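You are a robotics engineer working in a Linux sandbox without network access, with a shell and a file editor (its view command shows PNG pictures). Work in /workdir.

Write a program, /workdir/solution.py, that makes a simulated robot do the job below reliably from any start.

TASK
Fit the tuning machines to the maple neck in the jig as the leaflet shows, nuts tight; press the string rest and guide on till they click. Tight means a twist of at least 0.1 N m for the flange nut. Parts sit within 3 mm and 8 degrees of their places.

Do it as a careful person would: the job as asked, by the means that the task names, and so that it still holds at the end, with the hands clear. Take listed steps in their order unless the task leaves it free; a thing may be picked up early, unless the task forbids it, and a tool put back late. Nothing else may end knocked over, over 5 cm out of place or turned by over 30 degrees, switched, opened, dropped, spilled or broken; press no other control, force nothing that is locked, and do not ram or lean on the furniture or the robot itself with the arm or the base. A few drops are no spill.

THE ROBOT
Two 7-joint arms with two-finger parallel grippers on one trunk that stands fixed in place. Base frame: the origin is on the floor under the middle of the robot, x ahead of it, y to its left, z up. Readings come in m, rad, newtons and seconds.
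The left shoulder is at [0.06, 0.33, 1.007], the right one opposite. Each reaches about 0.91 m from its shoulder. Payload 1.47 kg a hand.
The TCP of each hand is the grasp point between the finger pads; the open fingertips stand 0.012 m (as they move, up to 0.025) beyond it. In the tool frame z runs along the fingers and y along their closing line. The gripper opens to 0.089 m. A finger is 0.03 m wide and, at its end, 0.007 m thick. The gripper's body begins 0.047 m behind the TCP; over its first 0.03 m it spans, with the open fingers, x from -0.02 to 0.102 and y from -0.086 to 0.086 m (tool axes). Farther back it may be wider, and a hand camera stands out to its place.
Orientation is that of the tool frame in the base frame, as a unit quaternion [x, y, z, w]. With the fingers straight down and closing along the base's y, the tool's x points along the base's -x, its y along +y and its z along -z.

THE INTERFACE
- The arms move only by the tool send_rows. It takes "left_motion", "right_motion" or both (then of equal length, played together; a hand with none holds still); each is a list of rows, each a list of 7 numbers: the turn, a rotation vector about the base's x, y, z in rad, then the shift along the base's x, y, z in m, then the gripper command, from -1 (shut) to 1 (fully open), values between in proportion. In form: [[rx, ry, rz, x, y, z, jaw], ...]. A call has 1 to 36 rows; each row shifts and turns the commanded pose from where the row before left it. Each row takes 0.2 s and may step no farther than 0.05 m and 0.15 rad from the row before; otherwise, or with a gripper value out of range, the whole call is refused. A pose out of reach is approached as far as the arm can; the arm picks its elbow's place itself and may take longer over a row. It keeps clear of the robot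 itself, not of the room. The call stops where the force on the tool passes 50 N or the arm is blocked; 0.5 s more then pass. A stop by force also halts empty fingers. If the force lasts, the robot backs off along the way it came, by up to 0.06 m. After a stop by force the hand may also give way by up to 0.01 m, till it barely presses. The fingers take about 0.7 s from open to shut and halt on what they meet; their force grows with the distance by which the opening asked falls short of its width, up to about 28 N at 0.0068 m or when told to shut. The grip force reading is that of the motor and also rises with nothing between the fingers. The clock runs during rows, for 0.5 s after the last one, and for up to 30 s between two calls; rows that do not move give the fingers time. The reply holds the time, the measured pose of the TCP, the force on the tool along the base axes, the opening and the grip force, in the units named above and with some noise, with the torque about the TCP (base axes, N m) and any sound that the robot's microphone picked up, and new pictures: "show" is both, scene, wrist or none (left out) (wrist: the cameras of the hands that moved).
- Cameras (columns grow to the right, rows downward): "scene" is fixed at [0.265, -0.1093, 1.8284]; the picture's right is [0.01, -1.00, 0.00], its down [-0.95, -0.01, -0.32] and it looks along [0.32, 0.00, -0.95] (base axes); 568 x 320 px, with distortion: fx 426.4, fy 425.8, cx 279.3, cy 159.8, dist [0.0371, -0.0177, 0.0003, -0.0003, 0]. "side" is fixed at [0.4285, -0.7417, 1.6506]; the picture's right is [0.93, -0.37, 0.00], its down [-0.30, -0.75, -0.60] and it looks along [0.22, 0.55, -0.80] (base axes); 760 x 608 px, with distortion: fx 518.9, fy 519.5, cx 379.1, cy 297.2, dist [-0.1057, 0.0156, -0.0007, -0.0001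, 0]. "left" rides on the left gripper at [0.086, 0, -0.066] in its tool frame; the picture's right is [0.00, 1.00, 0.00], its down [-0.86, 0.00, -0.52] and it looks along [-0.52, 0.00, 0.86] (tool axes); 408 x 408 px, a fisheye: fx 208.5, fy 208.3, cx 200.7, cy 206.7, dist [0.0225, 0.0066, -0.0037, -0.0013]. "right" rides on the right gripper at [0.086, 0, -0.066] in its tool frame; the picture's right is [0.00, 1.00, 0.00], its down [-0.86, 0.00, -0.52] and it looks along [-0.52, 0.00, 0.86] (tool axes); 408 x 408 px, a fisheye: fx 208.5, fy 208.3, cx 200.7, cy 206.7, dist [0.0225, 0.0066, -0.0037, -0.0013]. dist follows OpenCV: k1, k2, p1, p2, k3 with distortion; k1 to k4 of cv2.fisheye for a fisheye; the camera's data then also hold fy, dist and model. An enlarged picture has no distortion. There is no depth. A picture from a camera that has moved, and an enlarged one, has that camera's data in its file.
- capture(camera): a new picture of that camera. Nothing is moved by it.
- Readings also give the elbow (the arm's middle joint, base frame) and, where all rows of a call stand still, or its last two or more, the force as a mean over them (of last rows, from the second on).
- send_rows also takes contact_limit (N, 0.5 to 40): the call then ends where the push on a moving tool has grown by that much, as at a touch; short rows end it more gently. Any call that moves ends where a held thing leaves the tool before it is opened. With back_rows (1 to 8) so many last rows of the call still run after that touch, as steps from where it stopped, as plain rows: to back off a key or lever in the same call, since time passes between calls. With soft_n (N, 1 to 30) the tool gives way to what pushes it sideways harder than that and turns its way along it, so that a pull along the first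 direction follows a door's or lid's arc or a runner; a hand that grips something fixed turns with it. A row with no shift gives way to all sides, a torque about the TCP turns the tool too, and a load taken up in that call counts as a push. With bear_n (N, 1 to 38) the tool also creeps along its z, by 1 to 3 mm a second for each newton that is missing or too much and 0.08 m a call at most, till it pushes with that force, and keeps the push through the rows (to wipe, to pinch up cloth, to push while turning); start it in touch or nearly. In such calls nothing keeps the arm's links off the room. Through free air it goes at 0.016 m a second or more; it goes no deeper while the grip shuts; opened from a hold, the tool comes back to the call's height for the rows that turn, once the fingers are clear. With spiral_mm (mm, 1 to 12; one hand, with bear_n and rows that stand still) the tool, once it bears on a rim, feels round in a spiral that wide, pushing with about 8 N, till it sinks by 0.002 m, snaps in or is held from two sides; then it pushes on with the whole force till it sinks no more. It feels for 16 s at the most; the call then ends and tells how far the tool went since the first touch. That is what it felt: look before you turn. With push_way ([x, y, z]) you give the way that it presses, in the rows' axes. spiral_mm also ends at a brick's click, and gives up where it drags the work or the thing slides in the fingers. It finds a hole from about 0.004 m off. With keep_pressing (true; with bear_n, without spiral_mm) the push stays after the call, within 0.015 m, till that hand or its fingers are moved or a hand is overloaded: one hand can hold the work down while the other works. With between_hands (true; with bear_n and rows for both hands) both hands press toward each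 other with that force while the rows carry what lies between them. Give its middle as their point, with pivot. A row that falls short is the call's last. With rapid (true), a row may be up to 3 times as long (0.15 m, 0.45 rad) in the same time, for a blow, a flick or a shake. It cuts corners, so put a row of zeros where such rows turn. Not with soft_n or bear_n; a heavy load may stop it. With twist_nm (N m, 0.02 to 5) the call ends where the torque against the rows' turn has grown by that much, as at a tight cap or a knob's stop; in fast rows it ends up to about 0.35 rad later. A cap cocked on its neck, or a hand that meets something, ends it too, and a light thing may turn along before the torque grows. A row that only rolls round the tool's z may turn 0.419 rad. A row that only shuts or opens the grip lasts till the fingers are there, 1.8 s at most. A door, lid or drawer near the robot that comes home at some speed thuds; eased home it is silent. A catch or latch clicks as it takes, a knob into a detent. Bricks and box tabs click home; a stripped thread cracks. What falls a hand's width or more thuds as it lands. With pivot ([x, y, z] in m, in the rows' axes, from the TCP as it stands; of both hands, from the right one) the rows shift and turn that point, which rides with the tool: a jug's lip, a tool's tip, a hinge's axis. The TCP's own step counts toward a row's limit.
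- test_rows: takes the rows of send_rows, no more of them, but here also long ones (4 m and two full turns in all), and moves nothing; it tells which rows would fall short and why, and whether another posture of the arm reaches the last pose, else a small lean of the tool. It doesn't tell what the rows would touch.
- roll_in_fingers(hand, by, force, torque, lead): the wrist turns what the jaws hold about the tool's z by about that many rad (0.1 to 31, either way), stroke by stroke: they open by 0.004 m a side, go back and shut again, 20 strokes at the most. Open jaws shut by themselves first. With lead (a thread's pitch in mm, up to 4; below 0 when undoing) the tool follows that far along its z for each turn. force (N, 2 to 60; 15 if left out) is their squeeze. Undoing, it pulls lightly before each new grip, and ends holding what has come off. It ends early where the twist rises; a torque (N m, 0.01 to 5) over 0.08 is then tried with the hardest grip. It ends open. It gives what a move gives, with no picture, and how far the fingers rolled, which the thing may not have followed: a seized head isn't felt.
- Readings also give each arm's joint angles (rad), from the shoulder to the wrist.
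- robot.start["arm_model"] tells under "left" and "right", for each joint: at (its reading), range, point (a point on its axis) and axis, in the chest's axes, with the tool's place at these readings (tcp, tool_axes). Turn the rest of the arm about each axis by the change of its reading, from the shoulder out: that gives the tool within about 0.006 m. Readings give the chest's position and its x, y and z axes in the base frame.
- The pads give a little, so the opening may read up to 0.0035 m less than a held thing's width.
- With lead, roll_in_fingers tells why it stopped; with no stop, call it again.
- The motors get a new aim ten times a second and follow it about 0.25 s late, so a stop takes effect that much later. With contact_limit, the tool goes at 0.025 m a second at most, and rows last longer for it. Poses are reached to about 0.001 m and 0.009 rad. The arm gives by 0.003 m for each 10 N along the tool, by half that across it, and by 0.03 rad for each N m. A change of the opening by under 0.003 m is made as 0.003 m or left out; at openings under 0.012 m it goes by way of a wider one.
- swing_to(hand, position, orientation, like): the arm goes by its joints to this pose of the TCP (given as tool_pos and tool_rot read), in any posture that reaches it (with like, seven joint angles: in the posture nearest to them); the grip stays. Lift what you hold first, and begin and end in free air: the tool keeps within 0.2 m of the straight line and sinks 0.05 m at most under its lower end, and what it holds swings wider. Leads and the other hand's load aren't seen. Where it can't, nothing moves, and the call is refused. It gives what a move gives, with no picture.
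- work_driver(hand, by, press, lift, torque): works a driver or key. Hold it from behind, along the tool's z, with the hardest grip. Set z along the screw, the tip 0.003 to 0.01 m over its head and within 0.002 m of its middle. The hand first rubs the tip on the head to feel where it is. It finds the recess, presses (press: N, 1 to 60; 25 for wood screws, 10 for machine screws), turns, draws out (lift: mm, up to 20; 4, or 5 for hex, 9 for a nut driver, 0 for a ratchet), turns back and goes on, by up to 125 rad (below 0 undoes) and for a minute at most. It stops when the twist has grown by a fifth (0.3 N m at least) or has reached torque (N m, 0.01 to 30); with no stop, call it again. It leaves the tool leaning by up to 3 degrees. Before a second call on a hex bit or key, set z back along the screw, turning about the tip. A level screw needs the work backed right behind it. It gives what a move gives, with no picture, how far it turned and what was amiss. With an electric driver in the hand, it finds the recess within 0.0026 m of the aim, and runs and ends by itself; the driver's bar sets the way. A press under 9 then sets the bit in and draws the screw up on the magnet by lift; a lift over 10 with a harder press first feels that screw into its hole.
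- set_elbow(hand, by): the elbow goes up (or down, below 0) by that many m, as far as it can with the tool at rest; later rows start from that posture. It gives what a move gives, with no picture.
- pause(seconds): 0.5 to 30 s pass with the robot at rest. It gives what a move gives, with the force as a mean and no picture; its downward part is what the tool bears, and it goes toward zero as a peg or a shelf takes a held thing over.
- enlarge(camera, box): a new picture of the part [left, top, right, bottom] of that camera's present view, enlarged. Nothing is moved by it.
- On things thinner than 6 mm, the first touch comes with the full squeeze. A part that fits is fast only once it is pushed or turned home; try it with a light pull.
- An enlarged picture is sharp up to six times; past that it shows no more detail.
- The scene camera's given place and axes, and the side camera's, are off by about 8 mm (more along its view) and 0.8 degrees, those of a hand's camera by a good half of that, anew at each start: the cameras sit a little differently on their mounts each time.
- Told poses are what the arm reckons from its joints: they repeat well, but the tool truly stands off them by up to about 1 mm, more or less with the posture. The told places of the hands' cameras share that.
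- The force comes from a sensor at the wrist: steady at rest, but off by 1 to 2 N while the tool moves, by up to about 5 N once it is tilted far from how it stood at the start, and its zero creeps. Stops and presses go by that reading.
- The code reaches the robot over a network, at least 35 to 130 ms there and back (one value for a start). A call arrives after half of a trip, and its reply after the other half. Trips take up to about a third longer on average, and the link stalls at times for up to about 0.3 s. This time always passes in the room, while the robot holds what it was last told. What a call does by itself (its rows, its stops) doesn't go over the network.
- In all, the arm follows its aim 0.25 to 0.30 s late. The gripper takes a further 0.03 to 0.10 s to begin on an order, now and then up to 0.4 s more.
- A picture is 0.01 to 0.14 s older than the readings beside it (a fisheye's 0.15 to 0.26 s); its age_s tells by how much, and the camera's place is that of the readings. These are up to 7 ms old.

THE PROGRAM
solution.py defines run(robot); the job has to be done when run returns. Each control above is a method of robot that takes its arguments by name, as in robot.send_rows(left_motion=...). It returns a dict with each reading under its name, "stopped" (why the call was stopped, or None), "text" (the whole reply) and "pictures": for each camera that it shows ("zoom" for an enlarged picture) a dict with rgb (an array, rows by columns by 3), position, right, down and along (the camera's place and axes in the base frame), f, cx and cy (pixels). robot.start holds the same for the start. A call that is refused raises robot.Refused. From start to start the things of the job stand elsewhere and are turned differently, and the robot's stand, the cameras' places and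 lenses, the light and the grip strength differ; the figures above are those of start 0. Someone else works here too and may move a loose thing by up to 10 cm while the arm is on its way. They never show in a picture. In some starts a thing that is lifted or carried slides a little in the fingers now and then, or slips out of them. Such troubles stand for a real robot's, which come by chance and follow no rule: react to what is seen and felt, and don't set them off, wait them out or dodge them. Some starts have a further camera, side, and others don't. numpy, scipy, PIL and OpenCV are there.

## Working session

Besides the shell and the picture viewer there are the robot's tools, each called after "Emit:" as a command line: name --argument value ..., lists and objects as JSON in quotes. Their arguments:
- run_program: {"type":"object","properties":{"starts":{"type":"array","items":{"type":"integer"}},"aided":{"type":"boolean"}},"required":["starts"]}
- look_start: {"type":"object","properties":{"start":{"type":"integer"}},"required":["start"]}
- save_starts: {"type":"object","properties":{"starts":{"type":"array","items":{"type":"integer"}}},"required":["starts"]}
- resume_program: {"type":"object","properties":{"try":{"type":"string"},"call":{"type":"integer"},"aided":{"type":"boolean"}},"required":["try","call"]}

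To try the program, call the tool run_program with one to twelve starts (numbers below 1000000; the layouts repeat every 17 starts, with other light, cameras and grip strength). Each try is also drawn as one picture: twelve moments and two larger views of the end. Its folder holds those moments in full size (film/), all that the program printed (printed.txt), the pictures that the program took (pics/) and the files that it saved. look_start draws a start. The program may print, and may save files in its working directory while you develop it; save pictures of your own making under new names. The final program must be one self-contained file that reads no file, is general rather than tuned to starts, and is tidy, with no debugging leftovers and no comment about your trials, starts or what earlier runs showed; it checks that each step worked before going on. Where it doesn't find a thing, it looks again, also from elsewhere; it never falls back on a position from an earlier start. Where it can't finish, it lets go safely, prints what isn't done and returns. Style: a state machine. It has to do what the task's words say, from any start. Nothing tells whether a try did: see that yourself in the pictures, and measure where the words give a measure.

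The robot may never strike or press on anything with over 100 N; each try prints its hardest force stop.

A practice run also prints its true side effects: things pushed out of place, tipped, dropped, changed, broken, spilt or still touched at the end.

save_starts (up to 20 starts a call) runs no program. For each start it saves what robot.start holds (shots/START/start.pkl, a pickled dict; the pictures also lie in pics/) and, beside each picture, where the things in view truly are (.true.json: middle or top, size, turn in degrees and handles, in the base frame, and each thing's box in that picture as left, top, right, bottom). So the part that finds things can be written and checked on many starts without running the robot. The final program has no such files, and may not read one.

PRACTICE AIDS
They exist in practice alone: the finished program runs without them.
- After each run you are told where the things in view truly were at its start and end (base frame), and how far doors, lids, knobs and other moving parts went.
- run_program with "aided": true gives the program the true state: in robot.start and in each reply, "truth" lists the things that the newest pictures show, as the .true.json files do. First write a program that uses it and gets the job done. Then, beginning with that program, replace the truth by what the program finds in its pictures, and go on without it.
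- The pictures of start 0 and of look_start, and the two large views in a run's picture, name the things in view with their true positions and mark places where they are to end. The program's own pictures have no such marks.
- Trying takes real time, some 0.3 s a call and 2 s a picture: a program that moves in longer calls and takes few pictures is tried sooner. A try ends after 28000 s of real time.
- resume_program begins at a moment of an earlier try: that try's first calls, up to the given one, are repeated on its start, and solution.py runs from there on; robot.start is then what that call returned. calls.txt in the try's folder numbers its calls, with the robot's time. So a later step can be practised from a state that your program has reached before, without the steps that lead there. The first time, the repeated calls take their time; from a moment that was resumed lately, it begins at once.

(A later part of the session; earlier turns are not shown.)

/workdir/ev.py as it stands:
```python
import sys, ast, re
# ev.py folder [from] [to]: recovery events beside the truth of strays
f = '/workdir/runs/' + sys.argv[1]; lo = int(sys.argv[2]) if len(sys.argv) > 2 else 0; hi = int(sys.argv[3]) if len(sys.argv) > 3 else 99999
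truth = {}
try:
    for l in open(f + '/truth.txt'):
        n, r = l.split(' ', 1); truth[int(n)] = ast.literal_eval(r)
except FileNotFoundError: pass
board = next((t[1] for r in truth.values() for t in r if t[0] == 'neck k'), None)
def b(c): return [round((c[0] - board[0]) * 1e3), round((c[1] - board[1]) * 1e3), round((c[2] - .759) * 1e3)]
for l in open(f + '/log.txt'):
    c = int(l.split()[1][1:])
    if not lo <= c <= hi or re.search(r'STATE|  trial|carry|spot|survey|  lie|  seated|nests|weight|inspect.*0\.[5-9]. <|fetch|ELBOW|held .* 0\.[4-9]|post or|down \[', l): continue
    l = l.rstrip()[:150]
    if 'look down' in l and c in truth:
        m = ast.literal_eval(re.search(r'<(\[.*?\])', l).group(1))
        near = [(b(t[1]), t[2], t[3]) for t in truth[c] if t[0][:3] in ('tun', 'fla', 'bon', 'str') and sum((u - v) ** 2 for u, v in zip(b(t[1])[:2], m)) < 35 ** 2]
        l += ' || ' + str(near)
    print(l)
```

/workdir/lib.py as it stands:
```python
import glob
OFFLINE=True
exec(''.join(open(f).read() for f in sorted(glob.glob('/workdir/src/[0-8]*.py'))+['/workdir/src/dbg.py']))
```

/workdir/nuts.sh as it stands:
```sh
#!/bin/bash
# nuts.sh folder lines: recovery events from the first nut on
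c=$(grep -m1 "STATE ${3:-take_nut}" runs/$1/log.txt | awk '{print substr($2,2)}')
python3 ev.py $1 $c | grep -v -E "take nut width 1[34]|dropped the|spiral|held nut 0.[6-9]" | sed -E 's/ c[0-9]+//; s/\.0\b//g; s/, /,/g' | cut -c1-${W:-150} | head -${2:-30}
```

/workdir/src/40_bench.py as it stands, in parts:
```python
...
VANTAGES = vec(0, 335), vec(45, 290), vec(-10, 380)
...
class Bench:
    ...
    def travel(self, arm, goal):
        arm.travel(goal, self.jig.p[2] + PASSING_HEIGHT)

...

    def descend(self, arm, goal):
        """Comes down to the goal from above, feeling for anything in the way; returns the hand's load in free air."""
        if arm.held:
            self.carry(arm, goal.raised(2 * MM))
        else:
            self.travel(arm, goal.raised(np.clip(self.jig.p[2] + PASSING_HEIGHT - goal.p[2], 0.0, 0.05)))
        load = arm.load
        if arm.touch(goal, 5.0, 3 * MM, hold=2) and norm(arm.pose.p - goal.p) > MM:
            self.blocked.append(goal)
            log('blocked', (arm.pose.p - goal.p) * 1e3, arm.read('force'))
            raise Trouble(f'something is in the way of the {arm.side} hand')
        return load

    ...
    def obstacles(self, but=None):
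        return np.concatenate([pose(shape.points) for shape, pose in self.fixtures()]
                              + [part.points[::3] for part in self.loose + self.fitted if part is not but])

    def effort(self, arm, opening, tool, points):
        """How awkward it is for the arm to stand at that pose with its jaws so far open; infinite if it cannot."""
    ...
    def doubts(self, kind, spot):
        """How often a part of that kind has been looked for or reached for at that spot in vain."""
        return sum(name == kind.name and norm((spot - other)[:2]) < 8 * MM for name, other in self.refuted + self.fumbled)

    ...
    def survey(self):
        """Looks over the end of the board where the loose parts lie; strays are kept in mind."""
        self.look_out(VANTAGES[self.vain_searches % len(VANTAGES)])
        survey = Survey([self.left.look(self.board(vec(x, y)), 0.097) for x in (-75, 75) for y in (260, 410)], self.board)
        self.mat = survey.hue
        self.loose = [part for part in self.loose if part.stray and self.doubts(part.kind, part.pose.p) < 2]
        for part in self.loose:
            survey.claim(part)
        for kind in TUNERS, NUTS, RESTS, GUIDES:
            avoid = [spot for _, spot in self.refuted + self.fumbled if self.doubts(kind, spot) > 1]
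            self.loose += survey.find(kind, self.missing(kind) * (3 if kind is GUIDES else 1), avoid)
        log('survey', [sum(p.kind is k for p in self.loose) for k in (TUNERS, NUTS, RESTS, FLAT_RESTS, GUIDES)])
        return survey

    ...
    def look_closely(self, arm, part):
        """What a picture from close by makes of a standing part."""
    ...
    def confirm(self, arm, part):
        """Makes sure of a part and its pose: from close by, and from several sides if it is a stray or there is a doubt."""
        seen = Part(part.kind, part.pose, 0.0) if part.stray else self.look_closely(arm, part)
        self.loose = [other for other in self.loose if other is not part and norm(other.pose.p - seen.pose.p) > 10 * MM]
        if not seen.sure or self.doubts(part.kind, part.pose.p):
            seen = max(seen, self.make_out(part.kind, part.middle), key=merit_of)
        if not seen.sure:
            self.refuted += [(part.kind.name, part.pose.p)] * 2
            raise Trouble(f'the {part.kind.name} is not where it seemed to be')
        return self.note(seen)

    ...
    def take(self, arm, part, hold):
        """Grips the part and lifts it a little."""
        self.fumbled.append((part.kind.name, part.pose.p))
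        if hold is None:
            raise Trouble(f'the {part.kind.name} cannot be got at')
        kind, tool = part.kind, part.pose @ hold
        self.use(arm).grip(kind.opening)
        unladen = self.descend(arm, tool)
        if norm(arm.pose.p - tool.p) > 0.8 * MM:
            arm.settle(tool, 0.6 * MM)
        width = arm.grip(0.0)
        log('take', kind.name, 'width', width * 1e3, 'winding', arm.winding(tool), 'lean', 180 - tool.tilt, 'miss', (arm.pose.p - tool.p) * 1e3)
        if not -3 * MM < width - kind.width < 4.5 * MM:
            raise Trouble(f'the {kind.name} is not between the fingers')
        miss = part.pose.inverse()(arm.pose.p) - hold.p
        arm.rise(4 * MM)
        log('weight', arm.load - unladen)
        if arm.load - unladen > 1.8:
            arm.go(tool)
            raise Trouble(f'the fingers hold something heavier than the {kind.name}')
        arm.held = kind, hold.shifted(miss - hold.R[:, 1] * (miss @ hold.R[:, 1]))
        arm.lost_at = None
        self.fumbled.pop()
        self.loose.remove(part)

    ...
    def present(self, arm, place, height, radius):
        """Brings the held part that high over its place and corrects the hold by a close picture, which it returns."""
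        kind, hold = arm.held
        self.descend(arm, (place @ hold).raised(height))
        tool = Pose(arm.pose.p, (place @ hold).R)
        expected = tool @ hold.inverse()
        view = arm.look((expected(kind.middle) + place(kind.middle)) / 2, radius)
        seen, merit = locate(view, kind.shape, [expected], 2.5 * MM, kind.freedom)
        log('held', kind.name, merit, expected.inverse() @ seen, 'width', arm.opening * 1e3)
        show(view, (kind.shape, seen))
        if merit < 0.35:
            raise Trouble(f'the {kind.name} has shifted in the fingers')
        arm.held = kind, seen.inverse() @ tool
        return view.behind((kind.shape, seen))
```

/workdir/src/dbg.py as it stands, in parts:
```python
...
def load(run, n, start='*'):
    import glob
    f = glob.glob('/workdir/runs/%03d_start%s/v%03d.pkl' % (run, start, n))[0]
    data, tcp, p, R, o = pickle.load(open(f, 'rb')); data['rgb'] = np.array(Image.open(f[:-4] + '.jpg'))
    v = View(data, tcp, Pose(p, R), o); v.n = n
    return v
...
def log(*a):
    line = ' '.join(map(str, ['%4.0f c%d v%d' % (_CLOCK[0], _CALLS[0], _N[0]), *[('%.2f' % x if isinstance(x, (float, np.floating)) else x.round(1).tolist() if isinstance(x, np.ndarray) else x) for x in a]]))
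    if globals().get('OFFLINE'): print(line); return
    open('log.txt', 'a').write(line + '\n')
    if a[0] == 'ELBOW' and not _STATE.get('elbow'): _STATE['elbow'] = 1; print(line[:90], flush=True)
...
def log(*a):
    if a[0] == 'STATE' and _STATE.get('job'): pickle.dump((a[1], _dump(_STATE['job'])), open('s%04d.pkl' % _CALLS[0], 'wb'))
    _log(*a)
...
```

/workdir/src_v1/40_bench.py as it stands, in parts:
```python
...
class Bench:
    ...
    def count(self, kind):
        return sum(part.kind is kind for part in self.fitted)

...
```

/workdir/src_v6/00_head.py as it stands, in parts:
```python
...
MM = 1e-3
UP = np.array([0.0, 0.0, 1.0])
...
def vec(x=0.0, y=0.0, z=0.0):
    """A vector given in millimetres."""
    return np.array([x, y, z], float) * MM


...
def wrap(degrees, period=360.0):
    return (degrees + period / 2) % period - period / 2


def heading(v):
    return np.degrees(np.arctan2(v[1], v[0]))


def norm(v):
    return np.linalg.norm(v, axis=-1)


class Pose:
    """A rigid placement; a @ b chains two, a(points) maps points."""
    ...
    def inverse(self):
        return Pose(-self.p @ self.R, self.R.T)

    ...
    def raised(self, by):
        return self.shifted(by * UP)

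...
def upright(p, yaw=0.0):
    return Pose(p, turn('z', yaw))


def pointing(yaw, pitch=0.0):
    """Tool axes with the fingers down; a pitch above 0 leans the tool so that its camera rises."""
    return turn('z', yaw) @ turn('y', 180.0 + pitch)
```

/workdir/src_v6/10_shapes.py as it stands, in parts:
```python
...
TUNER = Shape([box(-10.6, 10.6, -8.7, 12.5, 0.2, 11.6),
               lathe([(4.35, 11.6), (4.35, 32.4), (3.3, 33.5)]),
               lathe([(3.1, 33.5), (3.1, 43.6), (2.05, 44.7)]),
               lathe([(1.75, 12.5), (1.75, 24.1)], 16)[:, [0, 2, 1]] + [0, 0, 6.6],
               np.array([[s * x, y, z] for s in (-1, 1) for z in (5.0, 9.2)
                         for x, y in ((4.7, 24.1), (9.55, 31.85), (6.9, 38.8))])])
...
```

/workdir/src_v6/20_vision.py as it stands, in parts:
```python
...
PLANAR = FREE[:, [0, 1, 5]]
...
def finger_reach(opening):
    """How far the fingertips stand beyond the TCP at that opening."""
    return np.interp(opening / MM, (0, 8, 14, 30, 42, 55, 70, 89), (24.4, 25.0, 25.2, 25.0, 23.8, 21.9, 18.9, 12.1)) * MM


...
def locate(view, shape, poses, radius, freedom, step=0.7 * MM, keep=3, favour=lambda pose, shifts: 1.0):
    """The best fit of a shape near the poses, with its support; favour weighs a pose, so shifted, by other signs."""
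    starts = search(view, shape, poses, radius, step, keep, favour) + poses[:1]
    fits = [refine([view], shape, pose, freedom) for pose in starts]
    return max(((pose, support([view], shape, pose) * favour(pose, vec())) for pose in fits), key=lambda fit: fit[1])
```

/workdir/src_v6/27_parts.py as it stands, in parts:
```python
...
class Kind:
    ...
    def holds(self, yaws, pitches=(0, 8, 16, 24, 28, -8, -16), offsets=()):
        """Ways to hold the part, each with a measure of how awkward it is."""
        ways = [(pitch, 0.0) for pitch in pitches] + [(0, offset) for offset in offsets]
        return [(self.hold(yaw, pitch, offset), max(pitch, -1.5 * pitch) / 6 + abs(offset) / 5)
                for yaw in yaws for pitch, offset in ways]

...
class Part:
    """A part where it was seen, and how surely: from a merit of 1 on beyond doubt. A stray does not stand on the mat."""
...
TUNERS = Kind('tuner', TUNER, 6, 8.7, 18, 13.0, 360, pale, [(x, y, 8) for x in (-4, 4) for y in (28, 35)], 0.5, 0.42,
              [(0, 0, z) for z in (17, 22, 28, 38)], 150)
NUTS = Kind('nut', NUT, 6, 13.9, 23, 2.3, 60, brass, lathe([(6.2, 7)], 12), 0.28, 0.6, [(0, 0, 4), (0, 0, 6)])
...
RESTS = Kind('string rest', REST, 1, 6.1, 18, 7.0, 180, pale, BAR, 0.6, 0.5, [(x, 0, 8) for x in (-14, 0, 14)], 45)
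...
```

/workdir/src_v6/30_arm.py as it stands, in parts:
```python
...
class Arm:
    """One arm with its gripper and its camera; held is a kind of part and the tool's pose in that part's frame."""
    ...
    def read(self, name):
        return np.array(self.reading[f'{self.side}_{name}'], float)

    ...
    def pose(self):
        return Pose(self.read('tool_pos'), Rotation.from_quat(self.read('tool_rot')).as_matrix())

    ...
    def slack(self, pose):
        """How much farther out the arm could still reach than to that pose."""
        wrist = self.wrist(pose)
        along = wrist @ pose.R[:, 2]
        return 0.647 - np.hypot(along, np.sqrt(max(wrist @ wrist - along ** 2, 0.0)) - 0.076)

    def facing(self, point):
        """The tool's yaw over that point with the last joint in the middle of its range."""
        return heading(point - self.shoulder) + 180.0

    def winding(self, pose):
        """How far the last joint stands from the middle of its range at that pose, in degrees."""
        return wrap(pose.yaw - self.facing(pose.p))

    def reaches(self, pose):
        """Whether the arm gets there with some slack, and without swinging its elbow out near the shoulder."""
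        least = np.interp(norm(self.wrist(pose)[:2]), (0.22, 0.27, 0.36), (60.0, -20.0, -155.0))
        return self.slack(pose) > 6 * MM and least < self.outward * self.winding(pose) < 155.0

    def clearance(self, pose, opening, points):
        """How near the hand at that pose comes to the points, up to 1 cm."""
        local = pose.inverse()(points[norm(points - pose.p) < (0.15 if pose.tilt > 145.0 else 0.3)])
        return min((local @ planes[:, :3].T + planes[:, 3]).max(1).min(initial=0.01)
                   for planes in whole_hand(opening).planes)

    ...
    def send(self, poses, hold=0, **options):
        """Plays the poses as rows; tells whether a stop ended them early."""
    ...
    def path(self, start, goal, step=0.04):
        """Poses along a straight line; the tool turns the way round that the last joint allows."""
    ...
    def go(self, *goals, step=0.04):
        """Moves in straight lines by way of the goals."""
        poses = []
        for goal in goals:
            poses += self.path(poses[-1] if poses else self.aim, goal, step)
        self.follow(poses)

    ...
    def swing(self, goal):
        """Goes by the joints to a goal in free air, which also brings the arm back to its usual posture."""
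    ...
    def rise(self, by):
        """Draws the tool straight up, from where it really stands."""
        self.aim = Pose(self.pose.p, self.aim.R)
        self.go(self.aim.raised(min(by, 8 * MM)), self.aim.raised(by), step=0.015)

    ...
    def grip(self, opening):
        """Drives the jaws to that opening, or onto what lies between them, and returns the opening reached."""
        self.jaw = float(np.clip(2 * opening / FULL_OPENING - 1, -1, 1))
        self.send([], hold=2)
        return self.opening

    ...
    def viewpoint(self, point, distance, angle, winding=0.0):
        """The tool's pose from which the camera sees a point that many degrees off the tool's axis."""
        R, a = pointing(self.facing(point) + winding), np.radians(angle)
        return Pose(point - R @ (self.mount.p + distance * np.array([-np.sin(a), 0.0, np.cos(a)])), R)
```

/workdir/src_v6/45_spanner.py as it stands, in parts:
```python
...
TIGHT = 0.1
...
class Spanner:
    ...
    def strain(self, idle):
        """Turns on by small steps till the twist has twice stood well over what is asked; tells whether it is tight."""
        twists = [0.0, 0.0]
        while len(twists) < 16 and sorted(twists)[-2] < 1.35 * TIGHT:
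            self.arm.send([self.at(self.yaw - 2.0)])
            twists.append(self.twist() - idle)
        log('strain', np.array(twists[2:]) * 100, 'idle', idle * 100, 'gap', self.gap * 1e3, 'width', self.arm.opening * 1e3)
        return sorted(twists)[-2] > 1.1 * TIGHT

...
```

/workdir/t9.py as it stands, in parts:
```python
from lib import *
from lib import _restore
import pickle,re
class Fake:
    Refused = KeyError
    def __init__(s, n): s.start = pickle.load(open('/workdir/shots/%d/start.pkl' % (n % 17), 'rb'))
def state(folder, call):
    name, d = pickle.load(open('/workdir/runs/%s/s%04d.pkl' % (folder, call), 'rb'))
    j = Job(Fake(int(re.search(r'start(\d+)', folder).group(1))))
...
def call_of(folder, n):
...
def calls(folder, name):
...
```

View /tmp/m.png

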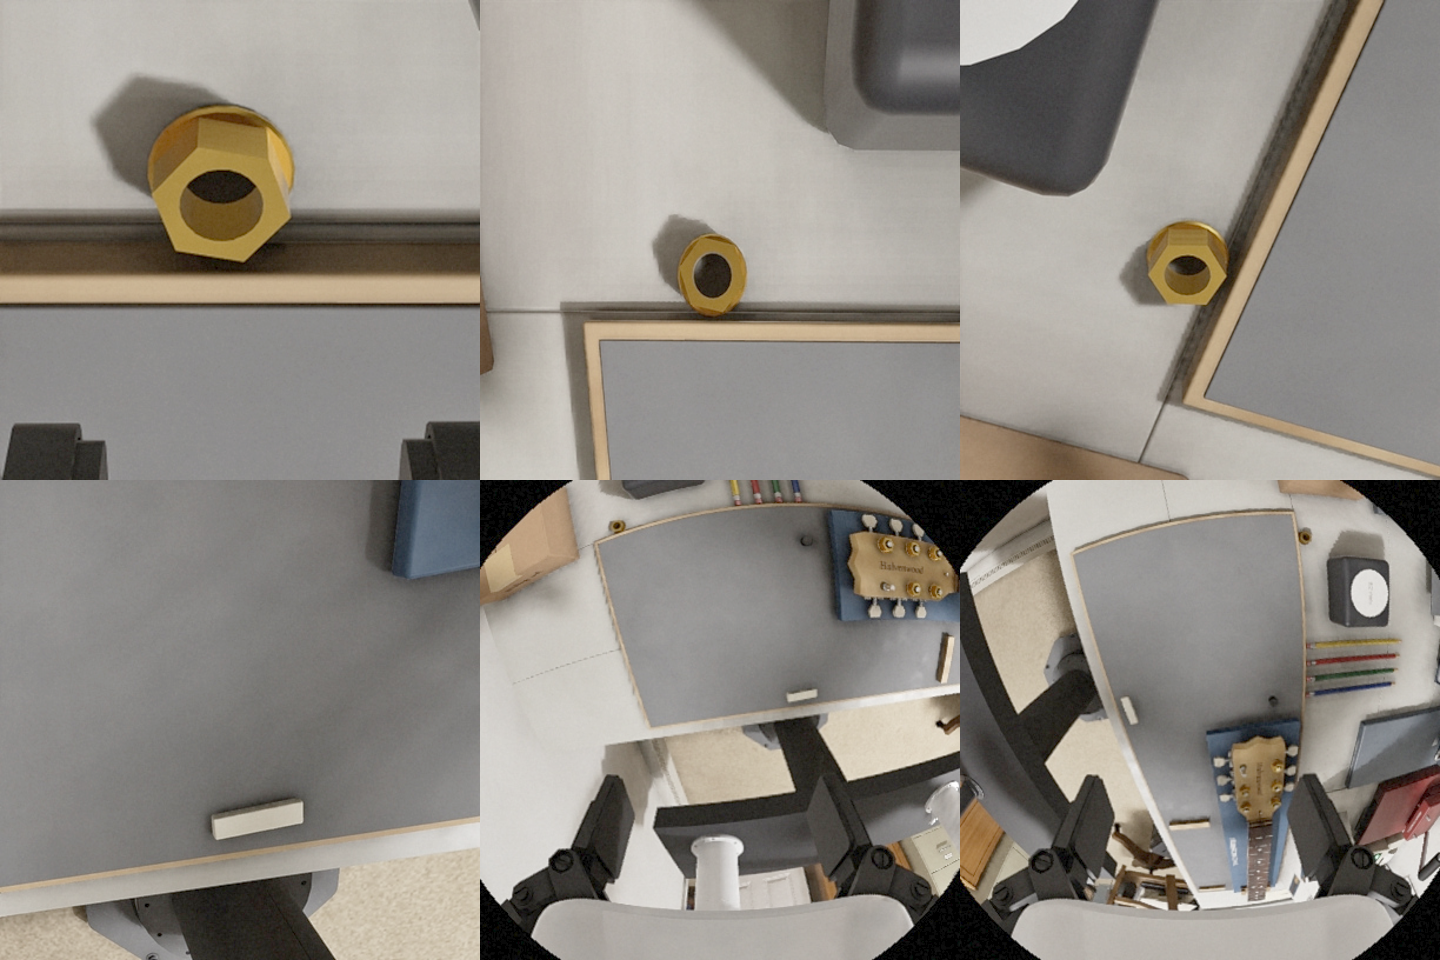

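```bash
cd /workdir; cat > t31.py <<'E'
from t9 import *
f='045_start164'; j=state(f,call_of(f,190))
for b in j.blocked:
    l=j.board.inverse()@b; print(l, 'winding %.0f'%j.left.winding(b), 'tip', (l(finger_reach(0.023)*UP)*1e3).round(1))
j=state(f,call_of(f,114)); arm=j.left
part=Part(NUTS,j.board@upright(vec(144.7,427,-9),-10.9),1.4); j.loose=[p for p in j.loose if norm(p.pose.p-part.pose.p)>0.02]+[part]
out=j.board.R[:,0]; pts=j.obstacles(but=part)
for yaw in (0,180):
  for hold,cost in NUTS.holds([heading(out)-part.pose.yaw+yaw],offsets=(-12,-10,-8,8,10,12)):
    t=part.pose@hold; e=j.effort(arm,NUTS.opening,t,pts)
    print(yaw,j.board.inverse()@t,'%.1f %.1f'%(cost,e),'room %.1f'%(arm.clearance(t,NUTS.opening,pts)*1e3),arm.reaches(t),'%.0f'%(1e3*arm.slack(t)))
E
python3 t31.py
```

```text
<[147.1, 427.0, 21.7] yaw -180.0 tilt 164.0> winding -1 tip [154.1 427.   -2.5]
<[156.0, 427.6, 18.7] yaw -177.7 tilt 180.0> winding 2 tip [156.  427.6  -6.4]
<[147.1, 426.9, 21.7] yaw -180.0 tilt 164.0> winding -1 tip [154.  426.9  -2.5]
<[152.3, 424.9, 22.1] yaw 164.6 tilt 164.0> winding -16 tip [159.  423.1  -2. ]
<[154.5, 427.0, 18.5] yaw 180.0 tilt 180.0> winding -1 tip [154.5 427.   -6.6]
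<[143.2, 427.0, 22.4] yaw 180.0 tilt 156.0> winding -1 tip [153.4 427.   -0.5]
<[146.9, 427.0, 21.7] yaw 180.0 tilt 164.0> winding -1 tip [153.8 427.   -2.5]
0 <[144.7, 427.0, 18.5] yaw 0.0 tilt 180.0> 0.0 inf room -2.6 False 73
0 <[141.9, 427.0, 20.3] yaw 0.0 tilt 172.0> 1.3 inf room -3.5 False 40
0 <[142.2, 427.0, 21.7] yaw 0.0 tilt 164.0> 2.7 inf room -2.6 False 4
0 <[146.2, 427.0, 22.4] yaw 0.0 tilt 156.0> 4.0 inf room -0.3 False -36
0 <[148.3, 427.0, 22.6] yaw 0.0 tilt 152.0> 4.7 inf room 0.8 False -56
0 <[147.5, 427.0, 20.3] yaw 0.0 tilt 172.0> 2.0 inf room -0.3 False 104
0 <[147.2, 427.0, 21.7] yaw 0.0 tilt 164.0> 4.0 inf room 2.2 False 136
0 <[132.7, 427.0, 18.5] yaw 0.0 tilt 180.0> 2.4 inf room -3.5 False 85
0 <[134.7, 427.0, 18.5] yaw 0.0 tilt 180.0> 2.0 inf room -3.5 False 83
0 <[136.7, 427.0, 18.5] yaw 0.0 tilt 180.0> 1.6 inf room -3.5 False 81
0 <[152.7, 427.0, 18.5] yaw 0.0 tilt 180.0> 1.6 inf room 2.2 False 65
0 <[154.7, 427.0, 18.5] yaw 0.0 tilt 180.0> 2.0 inf room 4.2 False 63
0 <[156.7, 427.0, 18.5] yaw 0.0 tilt 180.0> 2.4 inf room 6.2 False 61
180 <[144.7, 427.0, 18.5] yaw 180.0 tilt 180.0> 0.0 inf room -2.6 True 73
180 <[147.5, 427.0, 20.3] yaw 180.0 tilt 172.0> 1.3 inf room -0.3 True 104
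180 <[147.2, 427.0, 21.7] yaw 180.0 tilt 164.0> 2.7 4.3 room 2.2 True 136
180 <[143.2, 427.0, 22.4] yaw 180.0 tilt 156.0> 4.0 6.8 room 1.1 True 168
180 <[141.1, 427.0, 22.6] yaw 180.0 tilt 152.0> 4.7 inf room 0.5 True 182
180 <[141.9, 427.0, 20.3] yaw 180.0 tilt 172.0> 2.0 inf room -3.5 True 40
180 <[142.2, 427.0, 21.7] yaw 180.0 tilt 164.0> 4.0 inf room -2.6 False 4
180 <[156.7, 427.0, 18.5] yaw 180.0 tilt 180.0> 2.4 7.5 room 6.2 True 61
180 <[154.7, 427.0, 18.5] yaw 180.0 tilt 180.0> 2.0 7.7 room 4.2 True 63
180 <[152.7, 427.0, 18.5] yaw 180.0 tilt 180.0> 1.6 8.4 room 2.2 True 65
180 <[136.7, 427.0, 18.5] yaw 180.0 tilt 180.0> 1.6 inf room -3.5 True 81
180 <[134.7, 427.0, 18.5] yaw 180.0 tilt 180.0> 2.0 inf room -3.5 True 83
180 <[132.7, 427.0, 18.5] yaw 180.0 tilt 180.0> 2.4 inf room -3.5 True 85
```

```bash
cd /workdir; W=170 ./nuts.sh 045_start162 14 take_guide; for s in 168 153 169; do echo == $s; grep -m1 -B9 -A12 "TROUBLE the tuner" runs/045_start$s/log.txt | grep -v -E "  seated|STATE|survey|trial" | cut -c1-170; done; for s in 154 166; do echo == $s;  grep -m1 -B5 -A40 "TROUBLE the nut is not" runs/045_start$s/log.txt | grep -v -E "  seated|STATE|survey|trial|carry" | cut -c1-170 | head -12; done
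```

```text
1938 v143 inspect string guide  0.89 0.44 <[-160.1,424.8,-9] yaw 0 tilt 0>
1949 v146 look down string guide 0.57 <[-155.1,402.8,-4.8] yaw -6.4 tilt 87.1> gap -1.46 || []
1949 v146 TROUBLE the string guide is not where it seemed to be
1962 v151 inspect string guide  0.54 0.26 <[-143.1,310.2,-9] yaw 0 tilt 0>
1973 v154 look down string guide 0.49 <[-166,279.4,22.2] yaw -146.6 tilt 126> gap 20.01 || []
1973 v154 TROUBLE the string guide is not where it seemed to be
1987 v159 inspect string guide  0.51 1.21 <[17.2,206,0] yaw 0 tilt 0>
2006 v159 take string guide width 12.30 winding 110.15 lean 8.00 miss [0,-0.1,-0.2]
2056 v160 touch [0.5,-0.1,1.2]
2058 v160 press 10 [670.9,-56.8,836.9] [-1.5,-0.9,9.2]
2060 v160 heard snap
2060 v160 press 18 [670.2,-56.6,835.8] [-3,-2.1,16.2]
== 168
 326 c156 v49 held tuner 0.45 <[-0.5, -0.0, 0.0] yaw -1.4 tilt 0.0> width 8.80
 326 c157 v50 nests 0.86 <[0.3, 0.1, 0.0] yaw 0.0 tilt 0.0>
 329 c159 v50 down [0.4, -0.4, 5.7] [0.3, -0.6, 0.2]
 340 c160 v50 spiral [-2.1, 3.9, 5.6] [-0.1, -0.2, 0.3] : it sank and bears again, or is held from
 342 c161 v50 carry 2 4.14 [26.0]
 347 c165 v51 held tuner 0.39 <[-0.3, 0.1, 0.0] yaw -1.2 tilt 0.0> width 8.80
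 347 c166 v52 nests 0.86 <[0.0, -0.1, 0.0] yaw 0.0 tilt 0.0>
 350 c168 v52 down [0.8, -0.1, 5.6] [0.1, -0.2, 0.8]
 368 c169 v52 spiral [-1.1, -2.7, 5.1] [0.5, -2.2, 6.2] 
 369 c170 v52 TROUBLE the tuner does not go into its nest
 372 c172 v52 carry 16 112.59 [60.0, 51.0, 51.0, 62.0, 66.0, 70.0, 72.0, 61.0]
 393 c175 v52 put down tuner <[100.0, 285.0, 0.0] yaw -179.9 tilt 0.0> [-0.1, 0.6, -0.9]
 399 c179 v53 nests 0.91 <[-0.3, -0.2, 0.0] yaw -0.0 tilt 0.0>
 414 c188 v58 inspect tuner  1.74 1.30 <[100.3, 285.4, 0.0] yaw -163.9 tilt 0.0>
 414 c188 v58 fetch tuner effort 0.85 least 0.52
== 153
 354 c178 v56 weight 0.40
 354 c178 v56 carry 18 25.34 [16.0, 16.0, 16.0, 16.0, 16.0, 18.0, 14.0, 14.0, 14.0]
 366 c182 v57 held tuner 0.37 <[0.1, 0.0, 0.0] yaw 0.6 tilt 0.0> width 8.90
 366 c183 v58 nests 0.84 <[-0.0, -0.1, 0.0] yaw -0.0 tilt 0.0>
 376 c188 v58 down [0.4, 0.5, 4.5] [-0.6, -0.5, 1.1]
 393 c189 v58 spiral [3.7, -3.0, 2.7] [-2.3, -0.1, 5.0] 
 395 c190 v58 carry 2 5.19 [32.0]
 400 c194 v59 held tuner 0.30 <[-2.7, -1.2, 0.0] yaw -2.0 tilt 0.0> width 8.50
 400 c194 v59 TROUBLE the tuner has shifted in the fingers
 404 c196 v59 carry 10 64.83 [77.0, 65.0, 57.0, 48.0, 47.0]
 420 c199 v59 put down tuner <[40.0, 245.0, 0.0] yaw 150.2 tilt 0.0> [0.5, -0.2, -0.2]
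 426 c203 v60 nests 0.84 <[0.1, 0.0, 0.0] yaw 0.0 tilt 0.0>
 440 c212 v65 inspect tuner  1.74 1.44 <[26.6, 249.2, 0.0] yaw 153.1 tilt 0.0>
== 169
 236 c120 v40 inspect tuner  1.77 1.18 <[70.4, 374.1, 0.0] yaw -92.6 tilt 0.0>
 236 c120 v40 fetch tuner effort 0.61 least 0.34
 245 c124 v40 take tuner width 8.70 winding -13.15 lean 0.00 miss [-0.3, -0.3, 0.6]
 246 c125 v40 weight 0.40
 246 c125 v40 carry 13 18.92 [16.0, 16.0, 16.0, 16.0, 23.0, 14.0, 14.0]
 256 c129 v41 held tuner 0.34 <[0.3, 0.7, 0.0] yaw -1.0 tilt 0.0> width 8.70
 256 c129 v41 TROUBLE the tuner has shifted in the fingers
 259 c131 v41 carry 7 48.99 [77.0, 65.0, 56.0, 47.0]
 273 c134 v41 put down tuner <[100.0, 245.0, 0.0] yaw -90.0 tilt 0.0> [-0.4, -0.2, -0.2]
 279 c138 v42 nests 0.72 <[-0.1, -0.2, 0.0] yaw 0.0 tilt 0.0>
 294 c147 v47 inspect tuner  1.73 1.14 <[99.8, 244.7, 0.0] yaw -89.9 tilt 0.0>
 294 c147 v47 fetch tuner effort 0.56 least 0.34
 302 c151 v47 take tuner width 8.70 winding 1.72 lean 0.00 miss [-0.1, -0.3, -0.3]
== 154
 624 c302 v86 inspect nut  1.48 1.43 <[34.8, 297.1, 0.0] yaw 40.8 tilt 0.0>
 624 c302 v86 fetch nut effort 1.60 least 1.33
 638 c306 v86 take nut width 0.00 winding -27.87 lean 0.00 miss [-0.0, 0.1, 0.2]
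 638 c306 v86 TROUBLE the nut is not between the fingers
 652 c318 v91 inspect nut  1.43 1.43 <[-45.1, 279.8, 0.0] yaw 73.3 tilt 0.0>
 652 c318 v91 fetch nut effort 1.63 least 1.33
 666 c322 v91 take nut width 14.00 winding 11.00 lean 0.00 miss [0.0, -0.5, -0.1]
 668 c323 v91 weight 0.40
 680 c327 v92 held nut 0.77 <[-0.1, 0.1, 0.0] yaw -0.2 tilt 0.0> width 14.00
 680 c327 v92 post or pin 0.71 [0.7, -0.6, 0.0]
 685 c329 v92 down [-0.2, 0.4, 0.1] [-0.1, 0.6, 0.6]
 699 c340 v97 inspect nut  1.42 1.39 <[-65.4, 422.9, 0.0] yaw 22.3 tilt 0.0>
== 166
 725 c363 v104 inspect nut  1.44 1.40 <[-94.0, 412.9, 0.0] yaw 1.9 tilt 0.0>
 725 c363 v104 fetch nut effort 2.10 least 1.33
 740 c368 v104 take nut width 0.00 winding -19.10 lean 0.00 miss [0.0, 0.1, -0.3]
 740 c368 v104 TROUBLE the nut is not between the fingers
 755 c380 v109 inspect nut  1.41 1.42 <[-10.5, 383.3, 0.0] yaw 5.3 tilt 0.0>
 755 c380 v109 fetch nut effort 1.55 least 1.33
 769 c384 v109 take nut width 14.10 winding -13.69 lean 0.00 miss [-0.2, 0.4, -0.2]
 771 c385 v109 weight 0.30
 781 c389 v110 held nut 0.80 <[-0.3, 0.1, 0.0] yaw 0.2 tilt 0.0> width 14.10
 781 c389 v110 post or pin 0.60 [0.4, -1.2, 0.0]
 787 c392 v110 down [0.3, 0.3, -0.0] [0.2, -0.1, -0.5]
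 801 c403 v115 inspect nut  1.38 1.43 <[-98.0, 364.0, 0.0] yaw 38.0 tilt 0.0>
```

```bash
cd /workdir; for f in runs/045_start* runs/043_start*; do echo -n "${f:5}: "; grep "held tuner" $f/log.txt | awk '{printf "%s ", $6}'; echo; done; python3 - <<'E'
from PIL import Image
fs=['runs/045_start168/o049.jpg','runs/045_start168/o051.jpg','runs/045_start153/o057.jpg','runs/045_start153/o059.jpg','runs/045_start169/o041.jpg','runs/045_start156/o025.jpg']
import os
ims=[Image.open(x).resize((600,600)) for x in fs if os.path.exists(x)]
m=Image.new('RGB',(1800,1200))
for i,im in enumerate(ims): m.paste(im,(i%3*600,i//3*600))
m.save('/tmp/m.png')
E
```

```text
045_start153: 0.61 0.51 0.54 0.64 0.37 0.30 0.61 0.58 
045_start154: 0.46 0.47 0.45 0.46 0.45 0.45 0.51 
045_start155: 0.36 0.48 0.44 0.43 0.44 0.45 
045_start156: 0.55 0.44 0.44 0.47 0.46 0.57 0.52 
045_start157: 0.53 0.48 0.47 0.49 0.48 0.47 
045_start159: 0.49 0.41 0.47 0.39 0.47 0.52 0.50 0.53 0.47 
045_start162: 0.50 0.51 0.48 0.56 0.46 0.50 0.50 
045_start164: 0.43 0.44 0.50 0.50 0.48 0.52 
045_start165: 0.51 0.46 0.47 0.48 0.46 0.45 0.55 0.46 
045_start166: 0.44 0.45 0.48 0.47 0.46 0.47 0.49 
045_start168: 0.43 0.49 0.43 0.45 0.39 0.50 0.45 0.51 0.49 
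045_start169: 0.43 0.43 0.34 0.41 0.41 0.47 0.50 0.49 
043_start136: 0.51 0.56 0.54 0.48 0.57 0.48 
043_start137: 0.49 0.42 0.45 0.47 0.43 0.44 
043_start138: 0.40 0.55 0.50 0.52 0.54 0.49 0.49 
043_start140: 0.40 0.38 0.47 0.39 0.43 0.41 
043_start142: 0.57 0.50 0.46 0.48 0.52 0.53 
043_start143: 0.66 0.53 0.49 0.55 0.55 0.57 
043_start145: 0.45 0.46 0.48 0.48 0.51 0.45 0.44 
043_start147: 0.56 0.50 0.53 0.53 0.46 0.52 
043_start148: 0.48 0.44 0.59 0.49 0.58 0.53 
043_start149: 0.50 0.54 0.47 0.51 0.51 0.51 
043_start151: 0.47 0.48 0.42 0.51 0.52 0.45 0.46 0.51 0.45 
043_start152: 0.43 0.43 0.38 0.47 0.47 0.43 0.46 0.42 0.45 
```

View /tmp/m.png

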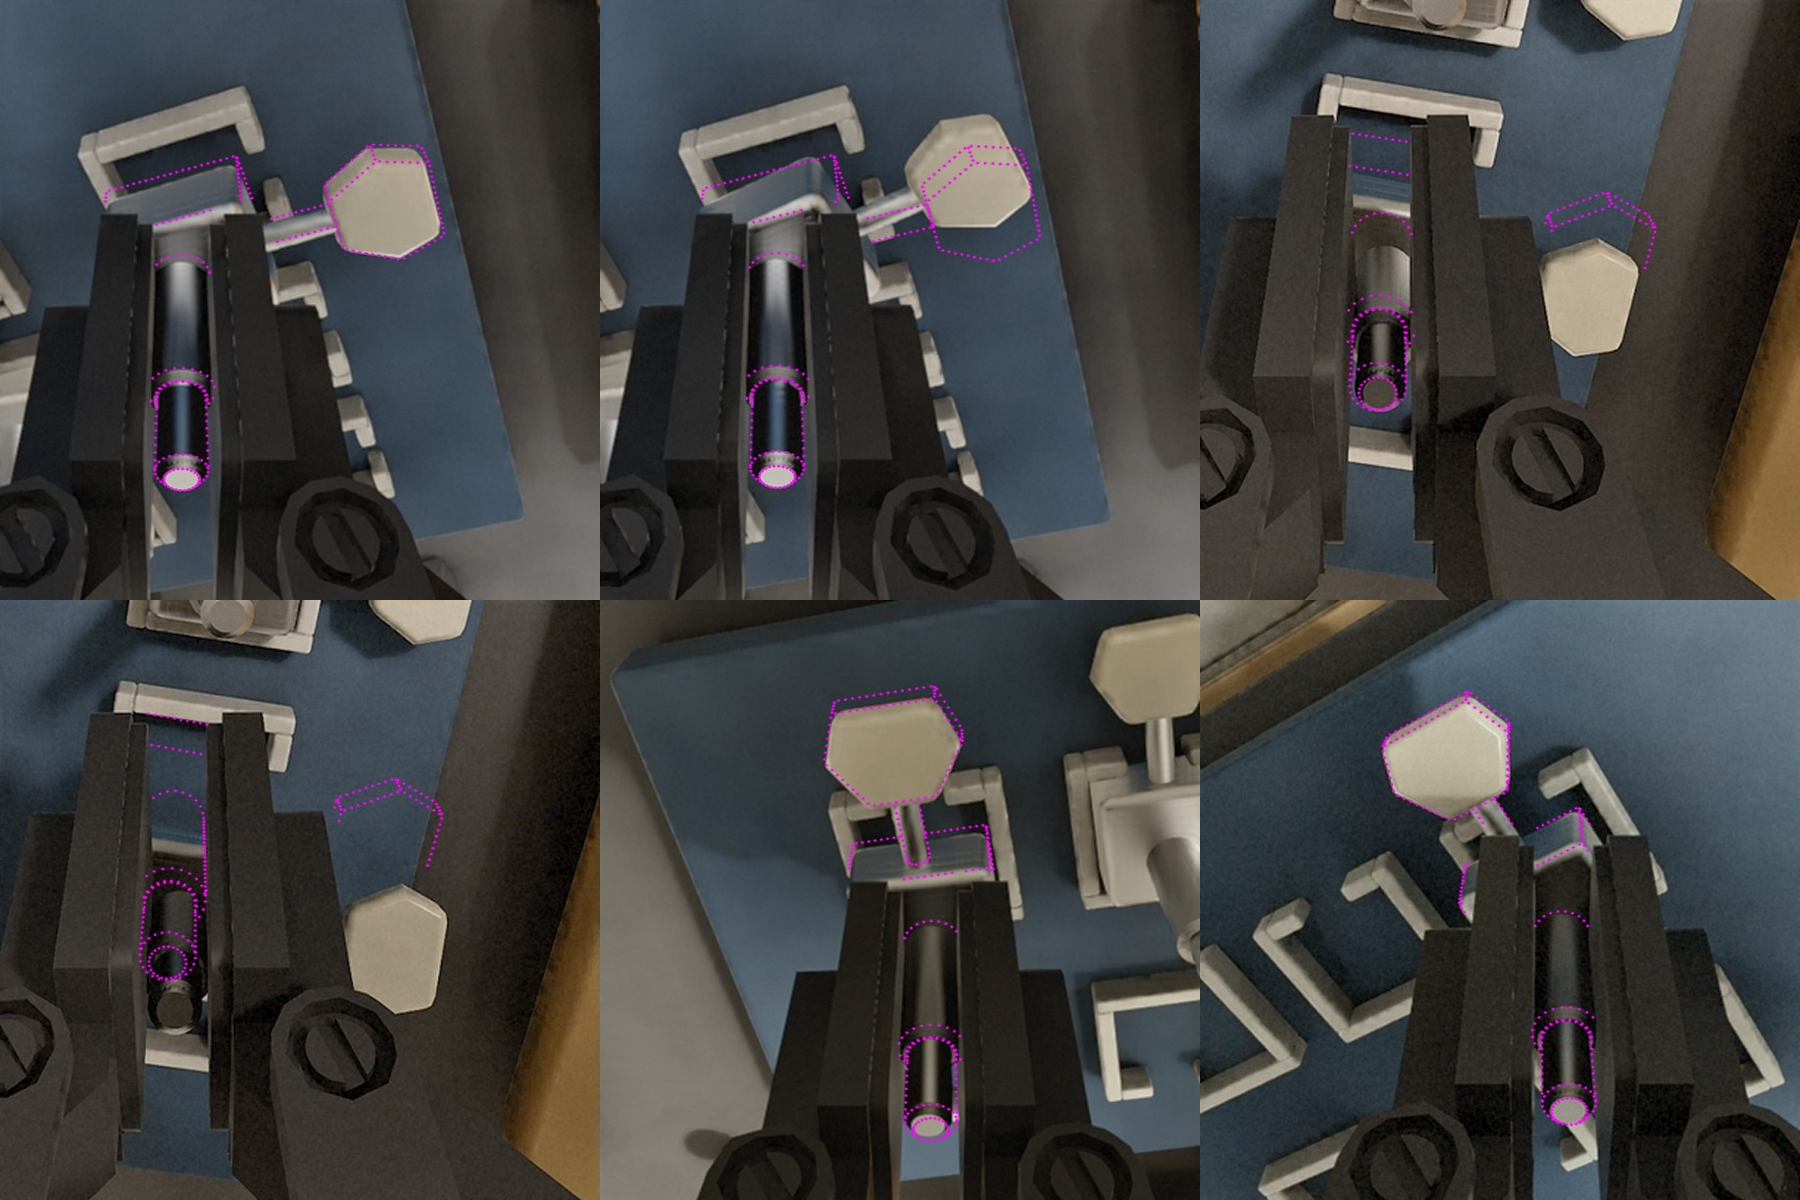

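```bash
cd /workdir; python3 - <<'E'
def rep(a,b):
    global s
    assert s.count(a)==1,(s.count(a),a); s=s.replace(a,b)
p='src/40_bench.py'; s=open(p).read()
rep("""    def descend(self, arm, goal):
        \"\"\"Comes down to the goal from above, feeling for anything in the way; returns the hand's load in free air.\"\"\"
""","""    def descend(self, arm, goal, within=MM):
        \"\"\"Comes down that near to the goal, feeling for anything in the way; returns the hand's load in free air.\"\"\"
""")
rep("and norm(arm.pose.p - goal.p) > MM:","and arm.pose.p[2] - goal.p[2] > within:")
rep("""        unladen = self.descend(arm, tool)
        if norm(arm.pose.p - tool.p) > 0.8 * MM:
""","""        unladen = self.descend(arm, tool, MM if kind in RESTS.guises else 3.5 * MM)
        if norm(arm.pose.p - tool.p) > 0.8 * MM and not arm.reading['stopped']:
""")
rep("""            avoid = [spot for _, spot in self.refuted + self.fumbled if self.doubts(kind, spot) > 1]
""","""            avoid = [spot for name, spot in self.refuted if name == kind.name]
""")
rep("""        seen = Part(part.kind, part.pose, 0.0) if part.stray else self.look_closely(arm, part)
""","""        doubts = self.doubts(part.kind, part.pose.p)
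        seen = Part(part.kind, part.pose, 0.0) if part.stray or doubts % 3 == 2 else self.look_closely(arm, part)
""")
rep("        if not seen.sure or self.doubts(part.kind, part.pose.p):\n","        if doubts or not seen.sure:\n")
rep("            self.refuted += [(part.kind.name, part.pose.p)] * 2\n","            self.refuted.append((part.kind.name, part.pose.p))\n")
rep("""        seen, merit = locate(view, kind.shape, [expected], 2.5 * MM, kind.freedom)
""","""        trials = [expected @ upright(vec(), yaw) for yaw in ((0, -5, 5, -10, 10, -15, 15) if kind is TUNERS else [0])]
        seen, merit = locate(view, kind.shape, trials, 2.5 * MM, kind.freedom)
""")
rep("        if merit < 0.35:\n","        if merit < 0.3:\n")
open(p,'w').write(s)
p='src/45_spanner.py'; s=open(p).read()
rep("""till the twist has twice stood well over what is asked; tells whether it is tight.\"\"\"
        twists = [0.0, 0.0]
        while len(twists) < 16 and sorted(twists)[-2] < 1.35 * TIGHT:
""","""till the twist has thrice stood well over what is asked; tells whether it is tight.\"\"\"
        twists = [0.0] * 3
        while len(twists) < 18 and sorted(twists)[-3] < 1.35 * TIGHT:
""")
rep("np.array(twists[2:])","np.array(twists[3:])")
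rep("return sorted(twists)[-2] > 1.1 * TIGHT","return sorted(twists)[-3] > 1.15 * TIGHT")
open(p,'w').write(s)
E
cat > t32.py <<'E'
from t9 import *
import lib,os
# held tuner fits with and without yaw trials
for f in sorted(glob.glob('runs/045_start*')):
    st=int(f.split('start')[1]); out=[]
    for l in open(f+'/log.txt'):
        if 'held tuner' not in l: continue
        n=int(l.split()[2][1:]); j=state(os.path.basename(f),call_of(os.path.basename(f),n)); v=load(45,n,st)
        ex=Pose(v.tool.p,v.tool.R)@j.left.held[1].inverse(); ex=upright(ex.p,ex.yaw)
        a=locate(v,TUNER,[ex],2.5*MM,PLANAR); b=locate(v,TUNER,[ex@upright(vec(),y) for y in (0,-5,5,-10,10,-15,15)],2.5*MM,PLANAR)
        d=a[0].inverse()@b[0]
        out.append('%.2f'%b[1]+('(%.2f %.1f %.0f)'%(a[1],norm(d.p)*1e3,wrap(d.yaw)) if norm(d.p)>0.3*MM or abs(wrap(d.yaw))>1 else ''))
    print(st,' '.join(out))
E
export OMP_NUM_THREADS=1 OPENBLAS_NUM_THREADS=1; python3 t32.py
cat > /tmp/e.py <<'E'
def run(robot):
    arm = Arm(robot, 'left'); right = Arm(robot, 'right')
    right.go(Pose(right.shoulder + vec(340, 0, 80), pointing(180)))
    arm.grip(0.02)
    def el(t): print(t, '%.2f' % arm.read('elbow')[1], end=' | ')
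    for x, y in ((0.496, 0.1), (0.49, 0.05), (0.545, 0.1)):
        spot = np.array([x, y, 0.84])
        goal = arm.viewpoint(np.array([x - 0.031, y + 0.195, 0.759]), 0.30, 8)
        for variant in 0, 1:
            arm.swing(goal); f = arm.facing(spot)
            arm.travel(Pose(spot, pointing(f)), 0.87)
            for k in range(8):
                for w in (120, -120):
                    ys = np.linspace(-w if k or w < 0 else 0, w, 12)[1:]
                    arm.send([Pose(spot, pointing(f + a)) for a in ys])
            el('%.2f %.2f v%d strokes' % (x, y, variant))
            arm.rise(0.03); el('rise')
            start = arm.aim.raised(0.884 - arm.aim.p[2])
            if variant:
                start = Pose(start.p, pointing(f)); arm.go(start); el('unwound')
            poses = arm.path(start, goal)
            for p in poses[:len(poses) // 2 + 1][::-1][::3][::-1]:
                arm.go(p); el('')
            arm.swing(goal); el('swung'); print()
E
./mk.sh /tmp/e.py
```

```text
153 0.61 0.52 0.54 0.64 0.45(0.37 0.0 -14) 0.31(0.31 0.1 -2) 0.60 0.58
154 0.46 0.47 0.45 0.47 0.47 0.47(0.47 0.0 -2) 0.51
155 0.39(0.37 1.0 -2) 0.47 0.44 0.43 0.44 0.44
156 0.56 0.45 0.41 0.47 0.46 0.57 0.52
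157 0.53 0.48 0.46 0.49 0.48 0.46
159 0.49 0.41 0.47 0.46 0.45 0.52 0.45 0.53 0.47
162 0.47 0.52 0.45 0.56 0.45 0.50 0.50
164 0.43 0.45 0.50 0.50 0.47 0.52
165 0.48 0.48 0.47 0.55 0.46 0.46 0.56 0.47
166 0.44 0.45 0.48 0.47 0.46 0.44 0.50
168 0.44 0.46 0.38 0.44 0.48(0.38 0.2 11) 0.51 0.46 0.52 0.46
169 0.38 0.38 0.37 0.41 0.43 0.46 0.50 0.49
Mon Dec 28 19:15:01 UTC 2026
```

Emit:
run_program --starts '[2]' --aided true

```text
start 2: the program ran to its end; ended at 402 s after 153 calls; force stops 0; side effects: none; picture: runs/046_start2/film.png
truly, at the start (base frame, m): tuning machine middle [0.552, 0.377, 0.781], turned -84.0 degrees; tuning machine middle [0.553, 0.326, 0.781], turned 3.0 degrees; tuning machine middle [0.552, 0.24, 0.781], turned -87.0 degrees; tuning machine middle [0.478, 0.361, 0.781], turned 22.0 degrees; tuning machine middle [0.491, 0.257, 0.781], turned 23.0 degrees; tuning machine middle [0.508, 0.185, 0.781], turned 108.0 degrees; maple neck middle [0.387, -0.173, 0.784], turned -90.0 degrees; flange nut middle [0.363, 0.414, 0.763], turned -3.0 degrees; flange nut middle [0.413, 0.344, 0.763], turned -73.0 degrees; flange nut middle [0.413, 0.298, 0.763], turned -56.0 degrees; flange nut middle [0.367, 0.37, 0.763], turned -39.0 degrees; flange nut middle [0.367, 0.324, 0.763], turned -22.0 degrees; flange nut middle [0.348, 0.265, 0.763], turned -25.0 degrees; bone string rest middle [0.417, 0.225, 0.762], turned 36.0 degrees; string guide middle [0.555, 0.19, 0.765], turned 4.0 degrees; neck kit board middle [0.465, -0.04, 0.76], turned -90.0 degrees
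truly, at the end (base frame, m): tuning machine middle [0.552, 0.377, 0.781], turned -84.0 degrees; tuning machine middle [0.553, 0.326, 0.781], turned 3.0 degrees; tuning machine middle [0.552, 0.24, 0.781], turned -87.0 degrees; tuning machine middle [0.478, 0.361, 0.781], turned 22.0 degrees; tuning machine middle [0.491, 0.257, 0.781], turned 23.0 degrees; tuning machine middle [0.508, 0.185, 0.781], turned 108.0 degrees; maple neck middle [0.387, -0.173, 0.784], turned -90.0 degrees; flange nut middle [0.363, 0.414, 0.763], turned -3.0 degrees; flange nut middle [0.413, 0.344, 0.763], turned -73.0 degrees; flange nut middle [0.413, 0.298, 0.763], turned -56.0 degrees; flange nut middle [0.367, 0.37, 0.763], turned -39.0 degrees; flange nut middle [0.367, 0.324, 0.763], turned -22.0 degrees; flange nut middle [0.348, 0.265, 0.763], turned -25.0 degrees; bone string rest middle [0.417, 0.225, 0.762], turned 36.0 degrees; string guide middle [0.555, 0.19, 0.765], turned 4.0 degrees; label cassette middle [0.67, 0.32, 0.774], turned -90.0 degrees
0.50 0.10 v0 strokes 0.30 | rise 0.30 |  0.31 |  0.31 |  0.31 |  0.31 | swung 0.33 | 
0.50 0.10 v1 strokes 0.30 | rise 0.30 | unwound 0.29 |  0.30 |  0.32 | swung 0.33 | 
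0.49 0.05 v0 strokes 0.29 | rise 0.29 |  0.30 |  0.31 |  0.31 | swung 0.34 | 
0.49 0.05 v1 strokes 0.29 | rise 0.29 | unwound 0.28 |  0.29 |  0.32 | swung 0.34 | 
0.55 0.10 v0 strokes 0.31 | rise 0.31 |  0.31 |  0.32 |  0.32 | swung 0.33 | 
0.55 0.10 v1 strokes 0.31 | rise 0.31 | unwound 0.29 |  0.30 |  0.32 | swung 0.33 |
```

```bash
cd /workdir; grep -E "^(88[3-9]|89[0-5]) " runs/045_start155/calls.txt; echo; grep -E "^(87[7-9]|88[0-5]) " runs/045_start157/calls.txt; grep -c . src/40_bench.py; grep -n "within=MM" src/40_bench.py; python3 - <<'E'
from t9 import *
for f in '045_start155','045_start157':
    c=calls(f,'take_rest')[0]; j=state(f,c)
    print(f,[ (round(wrap(p.pose.yaw+30-j.left.facing(p.pose.p))), p.pose.p.round(3).tolist()) for p in j.fitted if p.kind is NUTS][-1], j.left.viewpoint(j.board(VANTAGES[0]),0.30,8))
E
```

```text
883 1751.3 s send_rows
884 1752.5 s pause
885 1754.5 s send_rows
886 1756.5 s send_rows
887 1760.0 s send_rows
888 1763.0 s swing_to
889 1764.4 s send_rows
890 1765.9 s send_rows
891 1766.0 s capture
892 1769.7 s send_rows
893 1769.8 s capture
894 1774.2 s send_rows
895 1774.4 s capture

877 1726.2 s send_rows
878 1727.3 s pause
879 1729.3 s send_rows
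880 1731.3 s send_rows
881 1735.3 s send_rows
882 1738.2 s swing_to
883 1739.6 s send_rows
884 1741.2 s send_rows
885 1741.3 s capture
412
60:    def descend(self, arm, goal, within=MM):
045_start155 (-117, [0.496, 0.1, 0.8]) <[418.0, 296.8, 987.8] yaw 175.0 tilt 180.0>
045_start157 (-167, [0.489, 0.049, 0.8]) <[422.8, 252.2, 993.2] yaw 168.0 tilt 180.0>
```

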